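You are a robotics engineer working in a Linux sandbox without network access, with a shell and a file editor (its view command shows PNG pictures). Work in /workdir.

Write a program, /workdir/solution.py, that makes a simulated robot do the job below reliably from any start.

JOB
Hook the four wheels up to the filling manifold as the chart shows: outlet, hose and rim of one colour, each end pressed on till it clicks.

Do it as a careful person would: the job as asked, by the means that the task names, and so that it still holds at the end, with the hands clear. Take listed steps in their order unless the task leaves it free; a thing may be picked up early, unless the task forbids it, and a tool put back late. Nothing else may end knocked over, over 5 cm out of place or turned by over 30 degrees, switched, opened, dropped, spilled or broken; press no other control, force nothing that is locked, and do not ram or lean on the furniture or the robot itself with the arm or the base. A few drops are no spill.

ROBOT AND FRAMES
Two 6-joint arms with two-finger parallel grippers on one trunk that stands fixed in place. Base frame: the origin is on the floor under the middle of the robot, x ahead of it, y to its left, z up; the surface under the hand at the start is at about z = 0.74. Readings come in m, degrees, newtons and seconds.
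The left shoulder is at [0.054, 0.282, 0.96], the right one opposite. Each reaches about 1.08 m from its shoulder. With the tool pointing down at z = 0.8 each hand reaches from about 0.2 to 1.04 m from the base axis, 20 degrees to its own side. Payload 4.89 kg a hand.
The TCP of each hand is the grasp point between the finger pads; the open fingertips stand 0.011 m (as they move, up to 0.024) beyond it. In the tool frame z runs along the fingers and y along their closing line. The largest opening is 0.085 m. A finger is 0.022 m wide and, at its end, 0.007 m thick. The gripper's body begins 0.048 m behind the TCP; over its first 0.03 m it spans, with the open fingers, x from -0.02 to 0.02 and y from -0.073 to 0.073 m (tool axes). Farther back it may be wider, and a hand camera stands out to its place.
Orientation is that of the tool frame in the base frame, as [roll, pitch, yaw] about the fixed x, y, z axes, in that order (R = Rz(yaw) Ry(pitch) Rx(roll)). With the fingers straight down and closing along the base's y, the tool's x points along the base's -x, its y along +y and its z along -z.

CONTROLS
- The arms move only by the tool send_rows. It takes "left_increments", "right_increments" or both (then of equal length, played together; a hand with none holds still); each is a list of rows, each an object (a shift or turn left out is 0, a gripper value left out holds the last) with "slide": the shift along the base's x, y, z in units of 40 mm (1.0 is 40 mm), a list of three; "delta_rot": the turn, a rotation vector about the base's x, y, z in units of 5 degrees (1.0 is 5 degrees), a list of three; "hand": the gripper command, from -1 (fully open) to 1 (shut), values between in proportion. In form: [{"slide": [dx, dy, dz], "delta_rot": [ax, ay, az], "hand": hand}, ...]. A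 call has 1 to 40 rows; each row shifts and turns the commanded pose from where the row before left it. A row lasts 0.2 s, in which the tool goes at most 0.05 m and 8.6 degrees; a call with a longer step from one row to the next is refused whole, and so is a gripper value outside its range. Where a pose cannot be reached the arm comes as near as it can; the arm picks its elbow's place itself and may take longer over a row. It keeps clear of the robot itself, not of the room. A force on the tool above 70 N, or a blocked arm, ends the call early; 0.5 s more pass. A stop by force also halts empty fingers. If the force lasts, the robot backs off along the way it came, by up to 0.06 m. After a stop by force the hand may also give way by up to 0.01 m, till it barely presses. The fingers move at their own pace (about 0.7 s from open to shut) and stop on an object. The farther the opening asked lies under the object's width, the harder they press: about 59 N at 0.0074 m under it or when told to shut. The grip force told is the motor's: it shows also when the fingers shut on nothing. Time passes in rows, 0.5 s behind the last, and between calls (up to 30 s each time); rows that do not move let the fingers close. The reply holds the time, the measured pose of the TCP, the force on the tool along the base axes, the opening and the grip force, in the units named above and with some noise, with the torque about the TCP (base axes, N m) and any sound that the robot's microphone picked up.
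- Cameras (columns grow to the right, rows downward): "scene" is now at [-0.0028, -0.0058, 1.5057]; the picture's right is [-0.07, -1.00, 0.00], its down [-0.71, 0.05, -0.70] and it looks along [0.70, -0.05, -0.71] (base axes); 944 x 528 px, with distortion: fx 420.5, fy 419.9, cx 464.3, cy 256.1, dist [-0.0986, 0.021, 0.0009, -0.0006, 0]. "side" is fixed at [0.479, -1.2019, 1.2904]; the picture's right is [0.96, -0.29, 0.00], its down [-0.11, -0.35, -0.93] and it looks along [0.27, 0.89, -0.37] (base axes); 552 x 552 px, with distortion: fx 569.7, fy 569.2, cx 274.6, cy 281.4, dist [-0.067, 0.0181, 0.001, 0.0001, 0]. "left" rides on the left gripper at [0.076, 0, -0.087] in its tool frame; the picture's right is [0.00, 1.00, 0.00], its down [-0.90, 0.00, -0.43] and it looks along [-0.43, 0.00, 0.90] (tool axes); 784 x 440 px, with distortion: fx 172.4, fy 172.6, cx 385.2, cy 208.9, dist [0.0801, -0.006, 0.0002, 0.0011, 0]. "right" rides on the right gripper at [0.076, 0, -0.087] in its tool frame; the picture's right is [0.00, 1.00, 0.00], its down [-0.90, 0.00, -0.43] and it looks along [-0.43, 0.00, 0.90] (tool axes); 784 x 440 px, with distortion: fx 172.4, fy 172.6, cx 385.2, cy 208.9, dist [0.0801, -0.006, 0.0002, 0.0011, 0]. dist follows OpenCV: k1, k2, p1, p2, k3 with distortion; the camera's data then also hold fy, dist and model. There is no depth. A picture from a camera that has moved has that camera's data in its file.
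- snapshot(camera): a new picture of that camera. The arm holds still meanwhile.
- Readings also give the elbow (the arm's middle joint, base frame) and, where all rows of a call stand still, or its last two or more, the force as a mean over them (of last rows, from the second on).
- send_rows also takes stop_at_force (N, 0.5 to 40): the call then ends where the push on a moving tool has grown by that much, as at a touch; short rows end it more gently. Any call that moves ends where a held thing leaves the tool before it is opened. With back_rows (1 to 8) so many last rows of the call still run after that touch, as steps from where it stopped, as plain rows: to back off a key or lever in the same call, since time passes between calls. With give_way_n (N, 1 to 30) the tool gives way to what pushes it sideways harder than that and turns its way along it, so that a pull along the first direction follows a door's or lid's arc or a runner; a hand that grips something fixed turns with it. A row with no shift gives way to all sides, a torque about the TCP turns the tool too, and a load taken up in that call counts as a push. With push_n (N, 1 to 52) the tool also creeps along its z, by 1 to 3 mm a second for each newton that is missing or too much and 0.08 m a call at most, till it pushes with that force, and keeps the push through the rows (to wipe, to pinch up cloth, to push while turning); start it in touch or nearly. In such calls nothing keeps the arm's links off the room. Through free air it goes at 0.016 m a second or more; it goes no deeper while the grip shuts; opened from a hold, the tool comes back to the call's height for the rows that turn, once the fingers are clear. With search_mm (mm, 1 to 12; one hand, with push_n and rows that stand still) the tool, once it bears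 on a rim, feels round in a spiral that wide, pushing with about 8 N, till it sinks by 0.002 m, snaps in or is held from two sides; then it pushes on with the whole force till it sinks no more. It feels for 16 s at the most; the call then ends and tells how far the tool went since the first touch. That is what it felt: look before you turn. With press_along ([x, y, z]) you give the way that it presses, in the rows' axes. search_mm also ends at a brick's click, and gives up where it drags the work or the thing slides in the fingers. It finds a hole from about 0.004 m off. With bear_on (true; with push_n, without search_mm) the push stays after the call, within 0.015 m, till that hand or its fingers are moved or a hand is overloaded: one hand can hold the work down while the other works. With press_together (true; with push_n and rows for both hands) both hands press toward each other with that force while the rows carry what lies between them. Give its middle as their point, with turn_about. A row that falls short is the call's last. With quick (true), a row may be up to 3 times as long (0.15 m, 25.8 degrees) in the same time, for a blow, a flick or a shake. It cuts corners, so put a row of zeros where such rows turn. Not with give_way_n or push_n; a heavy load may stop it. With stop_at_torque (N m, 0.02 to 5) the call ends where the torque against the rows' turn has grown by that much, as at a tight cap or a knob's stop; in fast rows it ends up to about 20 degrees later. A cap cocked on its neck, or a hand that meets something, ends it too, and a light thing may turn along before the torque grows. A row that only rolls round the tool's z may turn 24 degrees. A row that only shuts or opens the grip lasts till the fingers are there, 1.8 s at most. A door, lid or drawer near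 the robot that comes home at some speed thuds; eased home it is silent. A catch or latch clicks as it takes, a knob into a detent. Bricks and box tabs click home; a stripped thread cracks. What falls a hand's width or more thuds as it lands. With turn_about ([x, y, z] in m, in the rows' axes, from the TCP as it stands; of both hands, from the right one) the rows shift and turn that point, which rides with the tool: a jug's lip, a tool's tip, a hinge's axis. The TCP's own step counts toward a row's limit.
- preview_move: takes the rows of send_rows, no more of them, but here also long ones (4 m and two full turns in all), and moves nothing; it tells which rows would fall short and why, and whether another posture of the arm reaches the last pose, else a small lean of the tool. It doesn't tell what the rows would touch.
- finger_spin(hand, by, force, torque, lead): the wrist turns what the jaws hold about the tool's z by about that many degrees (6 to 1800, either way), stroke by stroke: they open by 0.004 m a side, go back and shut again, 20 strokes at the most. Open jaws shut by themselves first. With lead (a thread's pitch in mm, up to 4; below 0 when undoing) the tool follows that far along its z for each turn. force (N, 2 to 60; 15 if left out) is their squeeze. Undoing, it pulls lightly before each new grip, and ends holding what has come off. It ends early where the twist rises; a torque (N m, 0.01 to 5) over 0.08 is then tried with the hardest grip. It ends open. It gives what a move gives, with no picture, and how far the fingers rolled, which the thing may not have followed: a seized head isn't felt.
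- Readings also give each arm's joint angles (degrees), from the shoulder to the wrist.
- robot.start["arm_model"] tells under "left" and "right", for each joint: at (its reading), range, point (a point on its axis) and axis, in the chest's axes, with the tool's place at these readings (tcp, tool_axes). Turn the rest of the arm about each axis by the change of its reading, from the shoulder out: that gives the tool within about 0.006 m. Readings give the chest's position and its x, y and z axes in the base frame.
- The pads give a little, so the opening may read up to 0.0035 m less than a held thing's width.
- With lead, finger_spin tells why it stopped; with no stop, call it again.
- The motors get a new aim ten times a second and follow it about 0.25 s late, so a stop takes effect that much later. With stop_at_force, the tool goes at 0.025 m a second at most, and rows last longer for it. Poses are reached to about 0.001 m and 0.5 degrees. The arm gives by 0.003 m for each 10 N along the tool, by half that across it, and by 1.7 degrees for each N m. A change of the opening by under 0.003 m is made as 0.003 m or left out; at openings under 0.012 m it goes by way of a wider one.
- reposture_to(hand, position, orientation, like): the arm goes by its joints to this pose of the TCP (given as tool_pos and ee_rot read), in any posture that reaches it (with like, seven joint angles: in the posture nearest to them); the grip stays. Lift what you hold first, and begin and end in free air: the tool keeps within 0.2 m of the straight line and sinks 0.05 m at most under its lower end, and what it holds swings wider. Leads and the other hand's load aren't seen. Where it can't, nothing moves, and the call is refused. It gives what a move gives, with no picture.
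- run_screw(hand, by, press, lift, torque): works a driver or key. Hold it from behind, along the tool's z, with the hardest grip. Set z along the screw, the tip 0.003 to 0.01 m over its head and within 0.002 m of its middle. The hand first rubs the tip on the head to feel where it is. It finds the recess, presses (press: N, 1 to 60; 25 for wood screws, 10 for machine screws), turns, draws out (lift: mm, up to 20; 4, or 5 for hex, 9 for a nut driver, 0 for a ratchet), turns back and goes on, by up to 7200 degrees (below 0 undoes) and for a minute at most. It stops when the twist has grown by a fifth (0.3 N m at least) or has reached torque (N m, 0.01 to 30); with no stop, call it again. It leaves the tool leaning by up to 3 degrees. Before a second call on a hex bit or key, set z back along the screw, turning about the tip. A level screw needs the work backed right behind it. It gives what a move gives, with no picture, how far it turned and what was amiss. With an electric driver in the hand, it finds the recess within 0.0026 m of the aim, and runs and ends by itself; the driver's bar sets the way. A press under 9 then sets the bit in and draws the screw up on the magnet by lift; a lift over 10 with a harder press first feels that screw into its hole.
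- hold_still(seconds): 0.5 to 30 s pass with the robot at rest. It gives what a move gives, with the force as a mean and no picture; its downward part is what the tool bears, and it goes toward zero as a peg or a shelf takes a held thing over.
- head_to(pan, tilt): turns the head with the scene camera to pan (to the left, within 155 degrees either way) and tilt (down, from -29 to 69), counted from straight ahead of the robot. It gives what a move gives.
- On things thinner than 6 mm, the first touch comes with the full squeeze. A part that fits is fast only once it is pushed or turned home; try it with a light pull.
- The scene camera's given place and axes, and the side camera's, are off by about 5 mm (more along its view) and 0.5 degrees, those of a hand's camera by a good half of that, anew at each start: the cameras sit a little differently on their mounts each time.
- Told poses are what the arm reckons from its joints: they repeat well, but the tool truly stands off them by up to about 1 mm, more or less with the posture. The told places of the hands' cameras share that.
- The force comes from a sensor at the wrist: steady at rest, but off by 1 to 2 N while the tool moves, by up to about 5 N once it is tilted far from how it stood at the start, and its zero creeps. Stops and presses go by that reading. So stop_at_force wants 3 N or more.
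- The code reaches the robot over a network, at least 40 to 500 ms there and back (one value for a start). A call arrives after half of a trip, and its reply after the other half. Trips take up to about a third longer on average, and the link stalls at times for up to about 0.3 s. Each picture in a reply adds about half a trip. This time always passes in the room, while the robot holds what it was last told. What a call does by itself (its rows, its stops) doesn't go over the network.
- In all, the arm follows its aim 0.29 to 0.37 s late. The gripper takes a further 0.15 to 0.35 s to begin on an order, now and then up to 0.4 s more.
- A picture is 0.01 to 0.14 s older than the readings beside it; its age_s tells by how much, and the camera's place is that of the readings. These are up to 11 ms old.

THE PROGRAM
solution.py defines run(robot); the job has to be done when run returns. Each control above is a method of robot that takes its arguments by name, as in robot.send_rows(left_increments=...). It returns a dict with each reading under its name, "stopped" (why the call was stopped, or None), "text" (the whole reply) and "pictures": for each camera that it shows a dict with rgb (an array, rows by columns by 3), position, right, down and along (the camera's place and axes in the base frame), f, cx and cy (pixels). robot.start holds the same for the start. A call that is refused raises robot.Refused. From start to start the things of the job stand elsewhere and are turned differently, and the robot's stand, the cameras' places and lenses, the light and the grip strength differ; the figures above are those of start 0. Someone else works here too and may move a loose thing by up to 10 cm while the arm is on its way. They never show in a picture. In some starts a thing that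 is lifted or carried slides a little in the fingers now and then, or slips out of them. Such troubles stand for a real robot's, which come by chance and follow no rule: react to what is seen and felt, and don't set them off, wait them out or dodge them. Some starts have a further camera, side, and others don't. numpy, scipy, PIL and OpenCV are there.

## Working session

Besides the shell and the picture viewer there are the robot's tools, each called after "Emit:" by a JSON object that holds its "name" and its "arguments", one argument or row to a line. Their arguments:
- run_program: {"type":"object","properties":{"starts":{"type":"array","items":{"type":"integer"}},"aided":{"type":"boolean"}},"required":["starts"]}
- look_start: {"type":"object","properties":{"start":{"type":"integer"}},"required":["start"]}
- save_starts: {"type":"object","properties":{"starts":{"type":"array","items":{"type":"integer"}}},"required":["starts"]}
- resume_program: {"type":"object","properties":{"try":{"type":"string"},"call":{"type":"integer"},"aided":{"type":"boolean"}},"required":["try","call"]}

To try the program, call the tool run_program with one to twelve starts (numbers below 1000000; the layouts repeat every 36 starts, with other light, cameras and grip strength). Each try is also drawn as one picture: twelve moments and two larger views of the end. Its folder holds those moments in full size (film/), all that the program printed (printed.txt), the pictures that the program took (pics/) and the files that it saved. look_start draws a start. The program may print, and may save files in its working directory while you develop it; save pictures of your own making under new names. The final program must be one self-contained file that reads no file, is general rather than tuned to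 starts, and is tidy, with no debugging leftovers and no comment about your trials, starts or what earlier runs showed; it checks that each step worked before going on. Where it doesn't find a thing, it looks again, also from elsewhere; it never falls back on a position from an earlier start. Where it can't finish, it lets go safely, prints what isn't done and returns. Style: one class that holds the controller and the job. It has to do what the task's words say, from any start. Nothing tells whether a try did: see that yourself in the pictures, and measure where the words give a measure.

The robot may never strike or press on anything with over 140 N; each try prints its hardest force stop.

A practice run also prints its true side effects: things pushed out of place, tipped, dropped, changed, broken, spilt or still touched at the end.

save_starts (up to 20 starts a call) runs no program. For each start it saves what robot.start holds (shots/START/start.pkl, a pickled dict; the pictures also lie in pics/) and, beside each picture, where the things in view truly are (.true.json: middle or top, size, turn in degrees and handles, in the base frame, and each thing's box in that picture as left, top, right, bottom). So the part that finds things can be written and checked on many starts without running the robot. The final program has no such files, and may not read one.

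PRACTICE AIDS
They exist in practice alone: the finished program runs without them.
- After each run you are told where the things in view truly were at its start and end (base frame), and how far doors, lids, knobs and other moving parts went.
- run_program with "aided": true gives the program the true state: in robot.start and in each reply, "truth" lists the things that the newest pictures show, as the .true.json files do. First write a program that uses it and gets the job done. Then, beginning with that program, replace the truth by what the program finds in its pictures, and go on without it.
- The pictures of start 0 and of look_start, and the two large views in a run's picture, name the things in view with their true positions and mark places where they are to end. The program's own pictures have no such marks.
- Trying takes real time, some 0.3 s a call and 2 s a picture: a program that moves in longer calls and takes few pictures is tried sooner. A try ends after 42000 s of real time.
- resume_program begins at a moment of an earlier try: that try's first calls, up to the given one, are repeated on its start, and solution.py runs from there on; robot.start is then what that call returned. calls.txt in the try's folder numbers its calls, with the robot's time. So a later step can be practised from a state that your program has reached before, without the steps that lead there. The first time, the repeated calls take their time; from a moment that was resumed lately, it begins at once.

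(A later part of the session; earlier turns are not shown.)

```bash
    LOG('LINED',_fit(held),'->',_fit(r),'socket',job.scene.sockets[plan.fit.colour,plan.fit.kind])
    if r:
        p,R=job.pose(plan.hand); LOG('    centre',(p+R@_centre(r,plan.fit.kind)).round(4),_truth(job,plan.fit.colour,plan.fit.kind))
    _side(job)
FILM=True
_wrap('survey',_surveyed)
_wrap('plan_for',lambda j,r,*a:LOG('    plan',a[0].colour,a[0].kind,a[1].__name__,_brief(r)))
_wrap('next_step',lambda j,r:LOG('STEP',r[0] and r[0].__name__,_brief(r[1])))
_wrap('look_closely',lambda j,r,p:LOG('CLOSE',_fit(r),r and _centre(r,r.kind).round(4),_truth(j,p.fit.colour,p.fit.kind)))
_wrap('take',lambda j,r,p:(LOG('TAKE',_fit(r)),_side(j)))
_wrap('carry',lambda j,r,p:(LOG('CARRY',r),_side(j)))
_wrap('line_up',_lined)
_wrap('press_on',lambda j,r,*a:(LOG('PRESS',r),_side(j)))
_wrap('leave',lambda j,r,*a:_side(j))
_wrap('give_back',lambda j,r,*a:LOG('GAVE BACK'))
_wrap('do_step',lambda j,r,*a:LOG('DONE' if r else 'FAILED',_brief(a[1])))
E
sed -i "s/            s._save(name, kw, r)\$/            s._save(name, kw, r)\n            if 'truth' in r and name == 'snapshot': s.truth.update({t['name']: t for t in r['truth']})/; s/s._f = open('calls.pkl', 'wb');/s.truth = {}; s._f = open('calls.pkl', 'wb');/" tmp/dev_tail.py
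cat > build.sh <<'E'
#!/bin/sh
cd /workdir
if [ "$1" = final ]; then cat src/*.py > solution.py; else cat src/*.py tmp/dev_tail.py tmp/dev_job.py > solution.py; [ -n "$1" ] && echo "$1" >> solution.py; fi
python -c "exec(open('solution.py').read())"
E
chmod +x build.sh; ./build.sh
cat > tmp/t2.py <<'E'
import sys; sys.path.insert(0,'tmp')
from dev import *
exec(open('solution.py').read())
_logf=sys.stdout
for run in sys.argv[1:]:
    V=views_of('runs/009_start'+run,globals())[2:8]
    j=WheelHookUp.__new__(WheelHookUp); j.scene=Record(manifold=None, wheels={}, sockets={}, on=set(), hoses={}, ends={}); j.setbacks=Counter(); j.random=np.random.default_rng(0)
    j.find_sockets(V); j.find_hoses(V); t=time.time(); print('start',run); j.next_step(); print(time.time()-t)
E
python tmp/t2.py 0 1 3 6 15
```

```text
start 0
    plan blue plug best_plan None
    plan blue chuck best_plan right blue chuck cost 5.7 | grasp c0.9 slant 45 open 0.036 az -89 dip -1 | seat az 90 c0.0 | trail 176 [ 0.73 -0.09] lift False c1.2
    plan yellow chuck best_plan None
    plan yellow plug best_plan left yellow plug cost 3.6 | grasp c0.9 slant 55 open 0.036 az 87 dip -3 | seat az -110 c0.0 | trail -120 [ 0.71 -0.12] lift True c2.7
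STEP best_plan left yellow plug cost 3.6 | grasp c0.9 slant 55 open 0.036 az 87 dip -3 | seat az -110 c0.0 | trail -120 [ 0.71 -0.12] lift True c2.7
0.860792875289917
start 1
    plan blue plug best_plan right blue plug cost 4.2 | grasp c3.0 slant 45 open 0.027 az 92 dip -1 | seat az -80 c0.0 | trail -106 [ 0.75 -0.29] lift False c0.8
    plan blue chuck best_plan right blue chuck cost 8.1 | grasp c3.9 slant 55 open 0.036 az -88 dip -3 | seat az 90 c0.0 | trail 164 [ 0.74 -0.15] lift False c1.5
    plan yellow chuck best_plan right yellow chuck cost 7.4 | grasp c1.9 slant 45 open 0.036 az -82 dip -1 | seat az 80 c0.0 | trail 150 [0.76 0.07] lift True c3.0
    plan yellow plug best_plan left yellow plug cost 4.3 | grasp c0.4 slant 45 open 0.036 az 97 dip -0 | seat az -100 c0.0 | trail -138 [ 0.67 -0.19] lift True c3.2
STEP best_plan right blue plug cost 4.2 | grasp c3.0 slant 45 open 0.027 az 92 dip -1 | seat az -80 c0.0 | trail -106 [ 0.75 -0.29] lift False c0.8
1.9738883972167969
start 3
    plan green chuck tidy_plan right green chuck cost 2.8 | grasp c2.7 slant 45 open 0.036 az -92 dip -1 | seat az -90 c0.0 | trail -90 [ 0.73 -0.22] lift True c0.0
    plan green plug tidy_plan None
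STEP tidy_plan right green chuck cost 2.8 | grasp c2.7 slant 45 open 0.036 az -92 dip -1 | seat az -90 c0.0 | trail -90 [ 0.73 -0.22] lift True c0.0
0.34543347358703613
start 6
    plan red plug tidy_plan None
    plan blue plug best_plan right blue plug cost 4.1 | grasp c1.6 slant 55 open 0.036 az 94 dip 1 | seat az -70 c0.0 | trail -102 [ 0.77 -0.24] lift False c2.0
    plan blue chuck best_plan None
    plan yellow chuck best_plan left yellow chuck cost 8.9 | grasp c2.2 slant 45 open 0.036 az -93 dip 1 | seat az -90 c0.0 | trail -156 [ 0.75 -0.03] lift True c4.5
    plan yellow plug best_plan left yellow plug cost 3.8 | grasp c1.3 slant 65 open 0.036 az 87 dip -1 | seat az -110 c0.0 | trail -120 [ 0.72 -0.17] lift True c2.5
STEP best_plan left yellow plug cost 3.8 | grasp c1.3 slant 65 open 0.036 az 87 dip -1 | seat az -110 c0.0 | trail -120 [ 0.72 -0.17] lift True c2.5
1.5708839893341064
start 15
    plan green plug tidy_plan None
    plan green chuck tidy_plan None
    plan blue chuck best_plan right blue chuck cost 8.0 | grasp c0.1 slant 45 open 0.036 az -174 dip 10 | seat az 90 c0.0 | trail 174 [ 0.75 -0.08] lift True c4.4
    plan blue plug best_plan None
    plan yellow chuck best_plan None
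    plan yellow plug best_plan left yellow plug cost 3.4 | grasp c0.8 slant 45 open 0.036 az 94 dip -2 | seat az -110 c0.0 | trail -120 [ 0.72 -0.12] lift True c2.5
STEP best_plan left yellow plug cost 3.4 | grasp c0.8 slant 45 open 0.036 az 94 dip -2 | seat az -110 c0.0 | trail -120 [ 0.72 -0.12] lift True c2.5
1.3108584880828857
```

```bash
cd /workdir && ls && wc -l src/* && cat build.sh && cat src/a_head.py src/b_vision.py
```

```text
build.sh
pics
runs
shots
solution.py
src
start0
tmp
  151 src/a_head.py
  178 src/b_vision.py
  110 src/c_find.py
  198 src/c_find2.py
   53 src/d_arm.py
  272 src/e_plan.py
  317 src/f_job.py
 1279 total
#!/bin/sh
cd /workdir
if [ "$1" = final ]; then cat src/*.py > solution.py; else cat src/*.py tmp/dev_tail.py tmp/dev_job.py > solution.py; [ -n "$1" ] && echo "$1" >> solution.py; fi
python -c "exec(open('solution.py').read())"
"""Hooks four wheels up to a filling manifold: outlet, hose and rim of one colour.

The hand cameras find the outlets, the valves and the hose ends by fitting their known shapes to
pictures from several places. Each end is taken with the tool leaning against its axis, stood
upright over its socket and pressed on until it is heard to snap.
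"""
from collections import Counter
from functools import lru_cache
from itertools import permutations, product
from types import SimpleNamespace as Record

import cv2
import numpy as np
from scipy.ndimage import gaussian_filter1d, map_coordinates
from scipy.optimize import least_squares
from scipy.spatial import cKDTree
from scipy.spatial.transform import Rotation

UP = np.array([0.0, 0.0, 1.0])
DOWN = -UP
SIDE = {"left": 1, "right": -1}

# Paint: hue in degrees, hue tolerance as a slope, chroma of the pure paint.
PAINT = {"red": (1, 0.25, 0.60), "yellow": (47, 0.22, 0.62), "green": (138, 0.25, 0.50), "blue": (222, 0.11, 0.54)}

# Sizes of the work, in metres.
TABLE = 0.74
TYRE_RADIUS, TYRE_TOP = 0.081, TABLE + 0.046
RIM_RADIUS, RIM_TOP = 0.060, TABLE + 0.042
VALVE_OFFSET, VALVE_TOP = 0.033, TABLE + 0.078
STEM_LENGTH = 0.056
OUTLET_PITCH, OUTLET_TOP = 0.05, TABLE + 0.068
GRIP_WIDTH = 0.018

# Hose ends, along their axis from the middle of the coloured grip: parts as (from, to, radius,
# material), the tip, the place where the hose begins, and the grip's height once it is seated.
FITTING = {
    "plug": Record(tip=0.0355, tail=-0.0225, seated=OUTLET_TOP + 0.0205, parts=[
        (-0.032, -0.023, 0.0038, "paint"), (-0.023, -0.0125, 0.0052, "steel"), (-0.0125, 0.0125, 0.0092, "paint"),
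        (0.0125, 0.0205, 0.0083, "steel"), (0.0205, 0.0355, 0.0036, "steel")]),
    "chuck": Record(tip=0.0225, tail=-0.0205, seated=VALVE_TOP + 0.013, parts=[
        (-0.03, -0.021, 0.0038, "paint"), (-0.021, -0.0105, 0.0052, "steel"), (-0.0105, 0.0105, 0.0092, "paint"),
        (0.0105, 0.022, 0.0085, "brass")]),
}
INNER_HOSE, OUTER_HOSE = 0.30, 0.44

CARRY, TRAVEL = TABLE + 0.165, TABLE + 0.28
GOOD_FIT = 0.45
OPEN, LET_GO = 0.085, 0.032
ROW_SHIFT, ROW_TURN = 0.035, 8.0

# The hand camera as built, in the tool frame: its place and its right, down and along axes.
CAMERA_PLACE = np.array([0.0757, 0.0, -0.0862])
CAMERA_AXES = np.array([[0, 1, 0], [-0.9027, 0, -0.4303], [-0.4303, 0, 0.9027]])

# Straight edges of the open gripper's outline on its +y side, in the tool frame.
GRIPPER_EDGES = np.array([
    [[0.00778, 0.04354, 0.01196], [0.0081, 0.04946, 0.01183]],
    [[-0.00638, 0.04298, 0.01178], [0.00586, 0.04308, 0.01202]],
    [[-0.01325, 0.04381, -0.0227], [-0.01355, 0.04411, 0.00785]],
    [[0.0181, 0.02117, -0.05858], [0.01787, 0.03015, -0.0481]],
    [[0.00801, 0.00914, -0.04697], [0.00794, 0.01521, -0.04693]],
    [[0.00486, 0.00182, -0.04693], [0.00758, 0.00732, -0.04695]],
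    [[0.00838, 0.05089, 0.01009], [0.00842, 0.0509, 0.00493]],
])


# ---------------------------------------------------------------- geometry

def unit(v):
    v = np.asarray(v, float)
    return v / max(np.linalg.norm(v), 1e-12)


def level(azimuth):
    """The horizontal unit vector at an azimuth in degrees."""
    return np.array([np.cos(np.radians(azimuth)), np.sin(np.radians(azimuth)), 0.0])


def azimuth_of(v):
    return np.degrees(np.arctan2(v[1], v[0]))


def wrap(angle):
    return (angle + 180) % 360 - 180


def turn(axis, degrees):
    return Rotation.from_rotvec(unit(axis) * np.radians(degrees)).as_matrix()


def frame(z, toward_x):
    """The rotation with this z axis whose x axis lies as near as it can to toward_x."""
    z = unit(z)
    x = unit(toward_x - z * (z @ toward_x))
    return np.column_stack([x, np.cross(z, x), z])


def across(axis):
    """Two unit vectors square to the axis; the first is the one that points most upward."""
    return frame(axis, UP if abs(axis[2]) < 0.999 else level(0)).T[:2]


def at_height(point, z):
    return np.array([point[0], point[1], z])


CIRCLE = np.column_stack([np.cos(np.arange(16) * np.pi / 8), np.sin(np.arange(16) * np.pi / 8)])


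def cone(origin, axis, start, end, radius, end_radius=None):
    """Points on both end circles of a round part."""
    ring = 1.013 * CIRCLE @ across(axis)
    return np.vstack([origin + axis * start + ring * radius, origin + axis * end + ring * (end_radius or radius)])


def finger_reach(opening):
    """How far the fingertips stand beyond the TCP."""
    return 0.024 - 0.013 * (max(opening - 0.01, 0) / 0.075) ** 2


def gripper_blocks(opening):
    """The gripper as blocks in the tool frame, each (z, x from, x to, y from, y to) at both its ends."""
    w, tip = opening / 2, finger_reach(opening)
    knee = -0.068 - 0.6 * (0.024 - tip)
    finger = [
        [(tip, -0.011, 0.011, w, w + 0.007), (tip - 0.0375, -0.011, 0.011, w, w + 0.007)],
        [(tip - 0.007, -0.009, 0.009, w + 0.005, w + 0.012), (tip - 0.042, -0.011, 0.011, w + 0.005, w + 0.015)],
        [(tip - 0.041, -0.014, 0.014, w, w + 0.032), (knee, -0.014, 0.014, 0.03, 0.069 + 0.05 * w)],
        [(tip - 0.043, -0.0195, 0.0195, w, w + 0.014), (-0.062, -0.0195, 0.0195, 0.007, 0.03)],
        [(knee, -0.014, 0.014, 0.03, 0.069), (-0.095, -0.014, 0.014, 0.03, 0.045 + 0.5 * w)],
    ]
    mirrored = [[(z, x0, x1, -y1, -y0) for z, x0, x1, y0, y1 in block] for block in finger]
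    return finger + mirrored + [
        [(-0.048, -0.014, 0.014, -0.022, 0.022), (-0.092, -0.022, 0.022, -0.04, 0.04)],
        [(-0.092, -0.036, 0.036, -0.036, 0.036), (-0.16, -0.036, 0.036, -0.036, 0.036)],
        [(-0.08, -0.061, -0.035, -0.019, 0.019), (-0.126, -0.061, -0.035, -0.019, 0.019)],
        [(-0.08, 0.068, 0.092, -0.021, 0.021), (-0.12, 0.04, 0.102, -0.021, 0.021)],
    ]


def block_points(block, spacing):
    """A grid of points through a block."""
    ends = np.array(block)
    counts = [int(size / spacing) + 2 for size in
              (np.ptp(ends[:, 0]), np.max(ends[:, 2] - ends[:, 1]), np.max(ends[:, 4] - ends[:, 3]))]
    s, u, v = (g.ravel() for g in np.meshgrid(*(np.linspace(0, 1, n) for n in counts)))
    z, x0, x1, y0, y1 = (ends[0] + s[:, None] * (ends[1] - ends[0])).T
    return np.column_stack([x0 + u * (x1 - x0), y0 + v * (y1 - y0), z])


# ---------------------------------------------------------------- pictures

def lens_of(picture):
    return Record(f=picture["f"], fy=picture.get("fy", picture["f"]), cx=picture["cx"], cy=picture["cy"],
                  dist=np.array(picture.get("dist", np.zeros(5)), float))


def pixels_of(lens, local):
    """Pixels of points given in a camera's own axes; points outside its field land far off."""
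    depth = np.maximum(local[..., 2], 1e-4)
    x, y = local[..., 0] / depth, local[..., 1] / depth
    r2 = x * x + y * y
    k1, k2, p1, p2, k3 = lens.dist
    gain = 1 + r2 * (k1 + r2 * (k2 + r2 * k3))
    uv = np.stack([lens.f * (x * gain + 2 * p1 * x * y + p2 * (r2 + 2 * x * x)) + lens.cx,
                   lens.fy * (y * gain + p1 * (r2 + 2 * y * y) + 2 * p2 * x * y) + lens.cy], -1)
    wide = r2 > 8
    uv[wide] = np.stack([x[wide], y[wide]], -1) / np.sqrt(r2[wide])[:, None] * 700 + (lens.cx, lens.cy)
    return uv


def project(view, points):
    return pixels_of(view.lens, (np.atleast_2d(points) - view.place) @ view.axes.T)


def rays_of(view, uv):
    lens = view.lens
    matrix = np.array([[lens.f, 0, lens.cx], [0, lens.fy, lens.cy], [0, 0, 1]])
    flat = cv2.undistortPointsIter(np.asarray(uv, float).reshape(-1, 1, 2), matrix, lens.dist, None, None,
                                   (3, 30, 1e-8)).reshape(-1, 2)
    return np.column_stack([flat, np.ones(len(flat))]) @ view.axes


def sample(image, uv):
    """The image between its pixels; zero outside."""
    flat = uv.reshape(-1, 2)
    return map_coordinates(image, [flat[:, 1], flat[:, 0]], order=1).reshape(uv.shape[:-1])


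def outline_mask(shape, outlines, grow=0):
    """The pixels inside the convex hulls of some sets of image points."""
    mask = np.zeros(shape, np.uint8)
    for uv in outlines:
        cv2.fillConvexPoly(mask, cv2.convexHull(np.round(uv * 8).astype(np.int32)), 1, shift=3)
    return cv2.dilate(mask, np.ones((2 * grow + 1, 2 * grow + 1), np.uint8)).astype(bool)


def paint_maps(rgb):
    """How much of each paint every pixel shows, and its brightness, after balancing the grey."""
    rgb = rgb.astype(np.float32)
    some = rgb[::4, ::4].reshape(-1, 3)
    grey = some[(some.max(1) < 245) & (some.min(1) > 60) & (np.ptp(some, axis=1) < 0.25 * some.max(1))]
    if len(grey) > 100:
        rgb /= np.median(grey / grey.mean(1, keepdims=True), 0)
    red, green, blue = np.moveaxis(rgb, 2, 0)
    value = rgb.max(2)
    u, v = (red - (green + blue) / 2) / (value + 15), 0.866 * (green - blue) / (value + 15)
    maps = {}
    for colour, (hue, slope, chroma) in PAINT.items():
        pure = np.array(cv2.cvtColor(np.float32([[[hue, 1, 1]]]), cv2.COLOR_HSV2RGB)[0, 0], float)
        cos, sin = unit([pure[0] - (pure[1] + pure[2]) / 2, 0.866 * (pure[1] - pure[2])])
        along, off = u * cos + v * sin, v * cos - u * sin
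        share = np.clip((along - 0.07) / (0.88 * chroma - 0.07), 0, 1) * np.clip((value - 20) / 45, 0, 1)
        maps[colour] = (share * np.exp(-(off / (0.025 + slope * np.abs(along))) ** 4)).astype(np.float32)
    return maps, value / 255


def camera_mount(pictures):
    """Where a hand camera truly sits (place and axes in the tool frame), from the open gripper's outline."""
    lens = lens_of(pictures[0])
    along = np.linspace(0, 1, 7)[None, :, None]
    half = GRIPPER_EDGES[:, None, 0] * (1 - along) + GRIPPER_EDGES[:, None, 1] * along
    edges = np.concatenate([half, half[:, ::-1] * (1, -1, 1)])

    def mount(x):
        return Record(place=CAMERA_PLACE + x[3:6], axes=Rotation.from_rotvec(x[:3]).as_matrix() @ CAMERA_AXES, lens=lens)

    x = np.zeros(7)
    run = np.gradient(project(mount(x), edges), axis=1)
    normal = np.stack([run[..., 1], -run[..., 0]], -1) / np.linalg.norm(run, axis=-1, keepdims=True)
    greys = [picture["rgb"].max(2) / 255.0 for picture in pictures]
    for reach in (13, 5, 3):
        steps = np.arange(-reach, reach + 0.1, 0.25)
        start = project(mount(x), edges)
        lines = start[..., None, :] + steps[:, None] * normal[..., None, :]
        rise = np.array([gaussian_filter1d(sample(grey, lines), 3, order=1, mode="nearest") for grey in greys])
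        weight = np.clip(rise.max(-1) / 0.025 - 0.3, 0, 1)
        peak = np.clip(rise - 0.6 * rise.max(-1, keepdims=True), 0, None) + 1e-12
        peak *= np.abs(steps - steps[rise.argmax(-1)][..., None]) < 2
        found = peak @ steps / peak.sum(-1)

        def misfit(x):
            """The last parameter is how far blur moves all edges outward."""
            off = ((project(mount(x), edges) - start) * normal).sum(-1) + x[6] - found
            return np.r_[(weight * off).ravel() / np.sqrt(len(greys)), x[:3] / 0.001, x[3:6] / 0.01, x[6]]

        x = least_squares(misfit, x, loss="soft_l1", f_scale=reach / 8, x_scale=[0.003] * 6 + [1]).x
    return mount(x)


def tool_rotation(picture):
    return np.array([picture["right"], picture["down"], picture["along"]], float).T @ CAMERA_AXES


def make_view(picture, mount, told_place, opening):
    """A hand camera's picture with its true pose, its paint maps and what the gripper leaves open."""
    rotation = tool_rotation(picture)
    position = picture["position"] - rotation @ told_place
    view = Record(lens=mount.lens, place=position + rotation @ mount.place, axes=mount.axes @ rotation.T,
                  tool=(position, rotation))
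    view.paint, view.value = paint_maps(picture["rgb"])
    blocks = [project(mount, block_points(block, 0.02)) for block in gripper_blocks(opening)[:-2]]
    view.open = (~outline_mask(view.value.shape, blocks, 1)).astype(np.float32)
    view.open[:2] = view.open[-2:] = view.open[:, :2] = view.open[:, -2:] = 0
    return view


def patch_around(view, points, images, weight):
    """The pixels around some points of a view: where they are, what the images show there, their weights."""
    uv = project(view, points)
    size = np.ptp(uv, axis=0).max()
    if size > 400:
        return None
    inside = outline_mask(weight.shape, [uv], int(3 + 0.08 * size)) & (weight > 0)
    stride = 1 + int(np.sqrt(inside.sum() / 2500))
    rows, columns = np.nonzero(inside[::stride, ::stride])
    rows, columns = rows * stride, columns * stride
    if len(rows) < 40:
        return None
    shown = np.column_stack([image[rows, columns] for image in images])
    return Record(view=view, uv=np.column_stack([columns, rows]).astype(np.float32), weight=weight[rows, columns],
                  shown=shown, ground=np.zeros_like(shown), blur=1.6 + 0.7 * stride)


def paint_over(patch, solids):
    """What a patch would show of convex solids, each (points, values), the farthest drawn first."""
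    drawn = patch.ground
    for points, values in sorted(solids, key=lambda solid: -np.linalg.norm(solid[0].mean(0) - patch.view.place)):
        hull = cv2.convexHull(project(patch.view, points).astype(np.float32))[:, 0].astype(float)
        run = np.roll(hull, -1, 0) - hull
        normal = np.column_stack([run[:, 1], -run[:, 0]]) / (np.linalg.norm(run, axis=1)[:, None] + 1e-9)
        outside = (normal @ patch.uv.T - (normal * hull).sum(1)[:, None]).max(0)
        cover = np.clip(0.5 - outside / patch.blur, 0, 1)[:, None]
        drawn = drawn + cover * (np.asarray(values) - drawn)
    return drawn


def misfit_of(solids, patches):
    """The share, 0 to 1, of what is drawn or shown in which solids and patches differ."""
    wrong = total = 0
    for patch in patches:
        drawn = paint_over(patch, solids)
        wrong += (np.clip(np.abs(drawn - patch.shown) - 0.2, 0, 0.6) / 0.6).max(1) @ patch.weight / len(patch.uv)
        total += (np.maximum(drawn, patch.shown) - patch.ground).max(1) @ patch.weight / len(patch.uv)
    return wrong / max(total, 1e-6)


def fit_solids(solids_at, patches, spread, rounds=12):
    """Fits solids to patches. Gives the parameters (zero at first, likely within spread) and the misfit."""
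    spread = np.asarray(spread, float)

    def residuals(x):
        solids = solids_at(x)
        parts = [((paint_over(patch, solids) - patch.shown) * patch.weight[:, None]).ravel() for patch in patches]
        return np.concatenate(parts + [0.5 * x / spread])

    x, steps = np.zeros(len(spread)), np.where(spread < 0.01, 0.0002, 0.01)
    for _ in range(rounds):
        now = residuals(x)
        slopes = np.column_stack([residuals(x + step) - now for step in np.diag(steps)])
        trust = 1 / np.sqrt(1 + (now / 0.4) ** 2)
        trust[-len(x):] = 1
        move = np.linalg.solve(slopes.T @ (slopes * trust[:, None]), -slopes.T @ (now * trust))
        x = x + steps * move / max(1, np.abs(move).max() / 15)
        if np.abs(move).max() < 0.3:
            break
    return x, misfit_of(solids_at(x), patches)
```

```bash
cd /workdir && cat src/c_find.py src/c_find2.py
```

```text
# ---------------------------------------------------------------- finding the work

def seen_at(views, images, points):
    """The mean of one image for each view at some points, over the views that show them."""
    total, count = 0, 0.2
    for view, image in zip(views, images):
        uv = project(view, points)
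        weight = sample(view.open, uv)
        total, count = total + weight * sample(image, uv), count + weight
    return total / count


def table_grid(z, step):
    return np.stack(np.meshgrid(np.arange(0.45, 1.25, step), np.arange(-0.8, 0.8, step), [z], indexing="ij"), -1)[:, :, 0]


def ring_mean(image, step, inner, outer):
    span = np.arange(-int(outer / step), int(outer / step) + 1) * step
    distance = np.hypot(*np.meshgrid(span, span))
    ring = ((distance >= inner) & (distance <= outer)).astype(float)
    return cv2.filter2D(image, -1, ring / ring.sum())


def darkness(view, colour):
    return np.clip((0.42 - view.value) / 0.2, 0, 1) * (1 - view.paint[colour])


def find_wheel(views, colour):
    """The middle of the rim of this colour: a painted disc inside a dark tyre."""
    step = 0.003
    grid = table_grid(RIM_TOP, step)
    paint = seen_at(views, [view.paint[colour] for view in views], grid)
    dark = seen_at(views, [darkness(view, colour) for view in views], grid)
    score = ring_mean(paint, step, 0.04, RIM_RADIUS) * ring_mean(dark, step, RIM_RADIUS + 0.001, 0.075)
    if score.max() < 0.2:
        return None
    best = grid[np.unravel_index(score.argmax(), score.shape)]
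    weight = np.clip(score - 0.9 * score.max(), 0, None) * (np.linalg.norm(grid - best, axis=-1) < 0.02)
    return np.tensordot(weight, grid, 2) / weight.sum()


def rim_mask(view, wheel, radius, grow=0):
    return outline_mask(view.value.shape, [project(view, cone(wheel, UP, 0, 0, radius))], grow)


def find_valve(views, colour, wheel):
    """The top of a wheel's valve, from its black stem against the rim."""
    dark = [darkness(view, colour) for view in views]
    inside = [view.open * rim_mask(view, wheel, RIM_RADIUS - 0.004) for view in views]
    places = np.array([wheel + radius * level(angle) for angle in range(0, 360, 3)
                       for radius in VALVE_OFFSET + np.array([-0.003, 0, 0.003])])
    stems = places[:, None] + np.linspace(-0.015, 0.022, 8)[:, None] * UP
    score = seen_at(views, [image * mask for image, mask in zip(dark, inside)], stems).mean(1)
    start = at_height(places[score.argmax()], VALVE_TOP)

    def solids(x):
        top = start + (x[0], x[1], 0)
        return [(cone(top, DOWN, 0.011, STEM_LENGTH, 0.005, 0.0062), [1])]

    patches = [patch_around(view, solids((0, 0))[0][0], [image], mask) for view, image, mask in zip(views, dark, inside)]
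    patches = [patch for patch in patches if patch]
    if len(patches) < 2:
        return None
    x, misfit = fit_solids(solids, patches, [0.004, 0.004])
    return start + (x[0], x[1], 0) if misfit < 0.8 else None


def outlet_solids(top):
    """An outlet's brass mouth and nut and its painted sleeve, with their values as (paint, brass)."""
    return [(cone(top, DOWN, 0, 0.002, 0.0085), (0, 1)), (cone(top, DOWN, 0.002, 0.016, 0.012), (1, 0)),
            (cone(top, DOWN, 0.016, 0.028, 0.0095), (0, 1))]


def find_manifold(views, wheels):
    """The middle and the direction of the row of outlets, and the top of the outlet of each colour."""
    step = 0.003
    grid = table_grid(OUTLET_TOP - 0.008, step)
    maps = []
    for colour in PAINT:
        paint = seen_at(views, [view.paint[colour] for view in views], grid)
        paint[np.linalg.norm(grid - wheels[colour], axis=-1) < TYRE_RADIUS] = 0
        maps.append(ring_mean(paint, step, 0.008, 0.013) - ring_mean(paint, step, 0.02, 0.028))
    slots = (np.arange(4) - 1.5) * OUTLET_PITCH
    best = Record(score=0.8)
    for yaw in range(0, 180, 2):
        moved = [[np.roll(image, -np.round(slot * level(yaw)[:2] / step).astype(int), (0, 1)) for image in maps]
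                 for slot in slots]
        cell = np.unravel_index(np.sum([np.max(slot, 0) for slot in moved], 0).argmax(), maps[0].shape)
        for order in permutations(range(4)):
            score = sum(moved[slot][colour][cell] for colour, slot in enumerate(order))
            if score > best.score:
                best = Record(score=score, middle=at_height(grid[cell], OUTLET_TOP), yaw=yaw, slots=slots[list(order)])
    if best.score <= 0.8:
        return None

    def tops(x):
        return best.middle + (x[0], x[1], 0) + best.slots[:, None] * level(best.yaw + np.degrees(x[2]))

    def solids(x):
        channel = dict(zip(PAINT, np.eye(4)))
        return [(points, paint * channel[colour] + brass * channel["yellow"])
                for colour, top in zip(PAINT, tops(x)) for points, (paint, brass) in outlet_solids(top)]

    patches = [patch_around(view, np.vstack([points for points, _ in outlet_solids(top)]), view.paint.values(), view.open)
               for view in views for top in tops(np.zeros(3))]
    x, _ = fit_solids(solids, [patch for patch in patches if patch], [0.004, 0.004, 0.06])
    along = level(best.yaw + np.degrees(x[2]))
    return Record(middle=tops(x).mean(0), along=along, front=np.cross(UP, along), outlets=dict(zip(PAINT, tops(x))))


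def clearance(scene, points):
    """How far points lie outside the wheels, the valves, the manifold and the hose ends that are on."""
    def outside(sideways, top):
        above = points[..., 2] - top
        return np.hypot(np.maximum(sideways, 0), np.maximum(above, 0)) + np.minimum(np.maximum(sideways, above), 0)

    def post(place, radius, top):
        return outside(np.hypot(points[..., 0] - place[0], points[..., 1] - place[1]) - radius, top)

    manifold = scene.manifold
    along = np.abs((points - manifold.middle) @ manifold.along)
    before = (points - manifold.middle) @ manifold.front
    gaps = [outside(np.maximum(along - 0.102, np.abs(before) - 0.018), TABLE + 0.04),
            outside(np.maximum(along - 0.117, np.abs(before) - 0.026), TABLE + 0.007),
            outside(np.maximum(along - 0.008, np.abs(before + 0.033) - 0.033), TABLE + 0.032)]
    for colour in PAINT:
        gaps += [post(scene.wheels[colour], TYRE_RADIUS, TYRE_TOP), post(scene.sockets[colour, "chuck"], 0.0065, VALVE_TOP),
                 post(scene.sockets[colour, "plug"], 0.012, OUTLET_TOP)]
    for colour, kind in scene.on:
        gaps.append(post(scene.sockets[colour, kind], 0.0105, FITTING[kind].seated + 0.035))
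    return np.min(gaps, 0)


def hose_pixels(view, scene, colour):
    """Where a view can show a hose of this colour: not where fixed things have the same colour."""
    fixed = [cone(scene.wheels[colour], UP, 0, 0, RIM_RADIUS + 0.003)]
    fixed += [cone(top, DOWN, 0, 0.03, 0.013) for (paint, kind), top in scene.sockets.items()
              if kind == "plug" and colour in (paint, "yellow")]
    if colour == "yellow":
        fixed.append(cone(at_height(scene.manifold.middle, TABLE + 0.022), scene.manifold.front, -0.016, -0.036, 0.011))
    return view.open * ~outline_mask(view.value.shape, [project(view, points) for points in fixed], 1)


def trace_hose(views, scene, colour):
    """Points where the views agree on this colour, and how thick the painted thing is at each."""
    masks = [hose_pixels(view, scene, colour) for view in views]
    paints = [view.paint[colour] * mask for view, mask in zip(views, masks)]
    radii = [cv2.distanceTransform((paint > 0.5).astype(np.uint8), cv2.DIST_L2, 5) for paint in paints]
    near = [cv2.GaussianBlur(paint, (0, 0), 1.0) for paint in paints]
    heights = TABLE + np.arange(0.004, 0.27, 0.002)
    points, thickness = [np.zeros((0, 3))], [np.zeros(0)]
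    for view, radius in zip(views, radii):
        ridge = (radius > 0) & (radius >= cv2.dilate(radius, np.ones((3, 3), np.uint8)) - 0.5)
        rows, columns = np.nonzero(ridge)
        _, some = np.unique(rows // 3 * 1000 + columns // 3, return_index=True)
        if not len(some):
            continue
        rays = rays_of(view, np.column_stack([columns[some], rows[some]]))
        rays = rays[rays[:, 2] < -0.35 * np.linalg.norm(rays, axis=1)]
        line = view.place + rays[:, None] * ((heights - view.place[2]) / rays[:, 2:])[..., None]
        shown = seen = width = 0
        for other, mask, paint, size in zip(views, masks, near, radii):
            uv = project(other, line)
            depth = (line - other.place) @ other.axes[2]
            stretch = 1 + other.lens.dist[0] * np.minimum(((line - other.place) ** 2).sum(-1) / depth ** 2 - 1, 4)
            hit = np.minimum(sample(paint, uv) / 0.8, 1)
            shown, seen = shown + hit, seen + sample(mask, uv)
            width = width + hit * (sample(size, uv) - 0.5) * depth / other.lens.f / stretch
        width = width / (shown + 1e-6)
        score = shown / (seen + 1) - 0.3 * (heights - TABLE) + 10 * np.minimum(width, 0.008)
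        score[:, :4] += 0.08
        offset = line - scene.manifold.middle
        score[(np.abs(offset @ scene.manifold.front + 0.04) > 0.35) | (np.abs(offset @ scene.manifold.along) > 0.65)] = 0
        score[clearance(scene, line) < -0.025] = 0
        best = np.arange(len(line)), score.argmax(1)
        sure = (score[best] > 0.6) & (shown[best] > 1.7)
        points.append(line[best][sure])
        thickness.append(2 * width[best][sure])
    points, thickness = np.vstack(points), np.concatenate(thickness)
    dense = cKDTree(points).query_ball_point(points, 0.008, return_length=True) >= 4
    return points[dense], thickness[dense]


def fitting_solids(colour, kind, middle, axis):
    """A hose end's parts, with their values as (its paint, brass)."""
    yellow = int(colour == "yellow")
    values = {"paint": (1, yellow), "brass": (0.85 * yellow, 0.85), "steel": (0, 0)}
    return [(cone(middle, axis, start, end, radius), values[material]) for start, end, radius, material in FITTING[kind].parts]


def fitting_patches(views, scene, colour, middle, axis):
    """The pixels around a hose end in each view, without those in which other things hide it."""
    patches = []
    for view in views:
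        patch = patch_around(view, cone(middle, axis, -0.026, 0.028, 0.013), [view.paint[colour], view.paint["yellow"]],
                             hose_pixels(view, scene, colour))
        if patch:
            rays = rays_of(view, patch.uv)
            rays /= np.linalg.norm(rays, axis=1)[:, None]
            ranges = np.linalg.norm(middle - view.place) - np.arange(0.015, 0.1, 0.008)
            patch.weight = patch.weight * (clearance(scene, view.place + rays[:, None] * ranges[:, None]).min(1) > -0.001)
            if colour != "yellow":
                patch.ground[:, 1] = patch.shown[:, 1]
            if patch.weight.mean() > 0.3:
                patches.append(patch)
    return patches


def fit_fitting(patches, colour, kind, middle, axis, spread=(0.006, 0.006, 0.006, 0.5, 0.5)):
    """The pose of a hose end near a guess. The spread is along it, up, sideways, and for its turns up and sideways."""
    up, sideways = across(axis)

    def pose(x):
        return middle + x[:3] @ [axis, up, sideways], unit(axis + x[3:] @ [up, sideways])

    x, misfit = fit_solids(lambda x: fitting_solids(colour, kind, *pose(x)), patches, spread)
    return Record(colour=colour, kind=kind, middle=pose(x)[0], axis=pose(x)[1], misfit=misfit)


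DIRECTIONS = np.array([np.sqrt(1 - z * z) * level(137.508 * i) + z * UP for i, z in enumerate(np.linspace(-1, 1, 500))])


def fitting_near(views, scene, colour, middle):
    """The hose end that fits best about a place, whichever way it points."""
    views = sorted(views, key=lambda view: np.linalg.norm(view.place - middle))
    tails = middle + DIRECTIONS[:, None] * np.array([-0.05, -0.04, -0.033, -0.028, -0.008, 0.008, 0.03])[:, None]
    paint = seen_at(views, [view.paint[colour] * hose_pixels(view, scene, colour) for view in views], tails)
    score = paint @ [0.4, 0.6, 0.8, 0.6, 0.5, 0.5, -0.5]
    score[middle[2] - 0.02 * np.abs(DIRECTIONS[:, 2]) < TABLE + 0.001] -= 1
    axes = []
    while len(axes) < 8:
        axes.append(DIRECTIONS[score.argmax()])
        score[DIRECTIONS @ axes[-1] > 0.9] = -9
    patches = fitting_patches(views, scene, colour, middle, axes[0])[:4]
    if len(patches) < 2:
        return None
    axis = min(axes, key=lambda axis: min(misfit_of(fitting_solids(colour, kind, middle, axis), patches) for kind in FITTING))
    patches = fitting_patches(views, scene, colour, middle, axis)[:4]
    fits = [fit_fitting(patches, colour, kind, middle, axis) for kind in FITTING if len(patches) > 1]
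    return min(fits, key=lambda fit: fit.misfit, default=None)


def find_fittings(views, scene, colour, points, thickness):
    """The loose ends of a hose, by kind, from the thick places among its points."""
    thick = (thickness > 0.011) & (thickness < 0.026) & (clearance(scene, points) > -0.02)
    for socket, top in scene.sockets.items():
        thick &= np.linalg.norm(points - top - 0.015 * UP * (socket in scene.on), axis=1) > 0.02
    if colour == "yellow":
        for (paint, _), fit in scene.ends.items():
            thick &= (np.linalg.norm(points - fit.middle - 0.017 * fit.axis, axis=1) > 0.012) | (paint == colour)
    points, weights = points[thick], (thickness[thick] - 0.01) ** 2
    found = {}
    for _ in range(6):
        if len(points) < 2:
            break
        near = np.linalg.norm(points[:, None] - points, axis=-1) < 0.012
        group = near[(near @ weights).argmax()]
        middle = np.average(points[group], 0, weights[group])
        rest = np.linalg.norm(points - middle, axis=1) > 0.024
        points, weights = points[rest], weights[rest]
        fit = fitting_near(views, scene, colour, middle)
        if fit and fit.misfit < found.get(fit.kind, Record(misfit=GOOD_FIT)).misfit:
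            found[fit.kind] = fit
    return found


def refit(views, scene, fit):
    """A hose end fitted anew in close views; None if it does not show there."""
    spread = (0.004, 0.004, 0.004, 0.3, 0.3) if len(views) > 1 else (0.003, 0.0001, 0.003, 0.003, 0.1)
    for _ in range(2):
        patches = fitting_patches(views, scene, fit.colour, fit.middle, fit.axis)
        if len(patches) < len(views):
            return None
        fit = fit_fitting(patches, fit.colour, fit.kind, fit.middle, fit.axis, spread)
    if fit.middle[2] < TABLE + 0.0115 and abs(fit.axis[2]) < 0.12:
        fit = fit_fitting(patches, fit.colour, fit.kind, at_height(fit.middle, TABLE + GRIP_WIDTH / 2),
                          unit(fit.axis * (1, 1, 0)), (0.004, 1e-6, 0.004, 1e-5, 0.3))
    other = fitting_solids(fit.colour, other_end(fit.kind), fit.middle, fit.axis)
    return fit if fit.misfit < min(GOOD_FIT, misfit_of(other, patches) + 0.03) else None


def held_pose(view, scene, fit, held):
    """Where a hose end sits between the fingers now, in the tool frame; None if it does not show there."""
    position, rotation = view.tool
    inward = np.cross((0, 1, 0), held.axis)

    def pose(x):
        return held.middle + x[0] * held.axis + x[1] * inward, unit(held.axis + x[2] * inward)

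    def solids(x):
        middle, axis = pose(x)
        return fitting_solids(fit.colour, fit.kind, position + rotation @ middle, rotation @ axis)

    patch = patch_around(view, np.vstack([points for points, _ in solids(np.zeros(3))]),
                         [view.paint[fit.colour], view.paint["yellow"]], view.open)
    if fit.colour != "yellow":
        patch.ground[:, 1] = patch.shown[:, 1]
    x, misfit = fit_solids(solids, [patch], (0.005, 0.0003, 0.02))
    middle, axis = pose(x)
    return Record(middle=middle, axis=axis, misfit=misfit) if misfit < 0.6 else None


def stands_on(views, scene, colour, kind):
    """Whether the hose's colour shows right over a socket, at an end's grip and where its hose begins."""
    points = seated_middle(scene, colour, kind) + np.array([0, 0.03])[:, None] * UP
    return seen_at(views, [cv2.dilate(view.paint[colour], np.ones((5, 5))) for view in views], points).min() > 0.7
```

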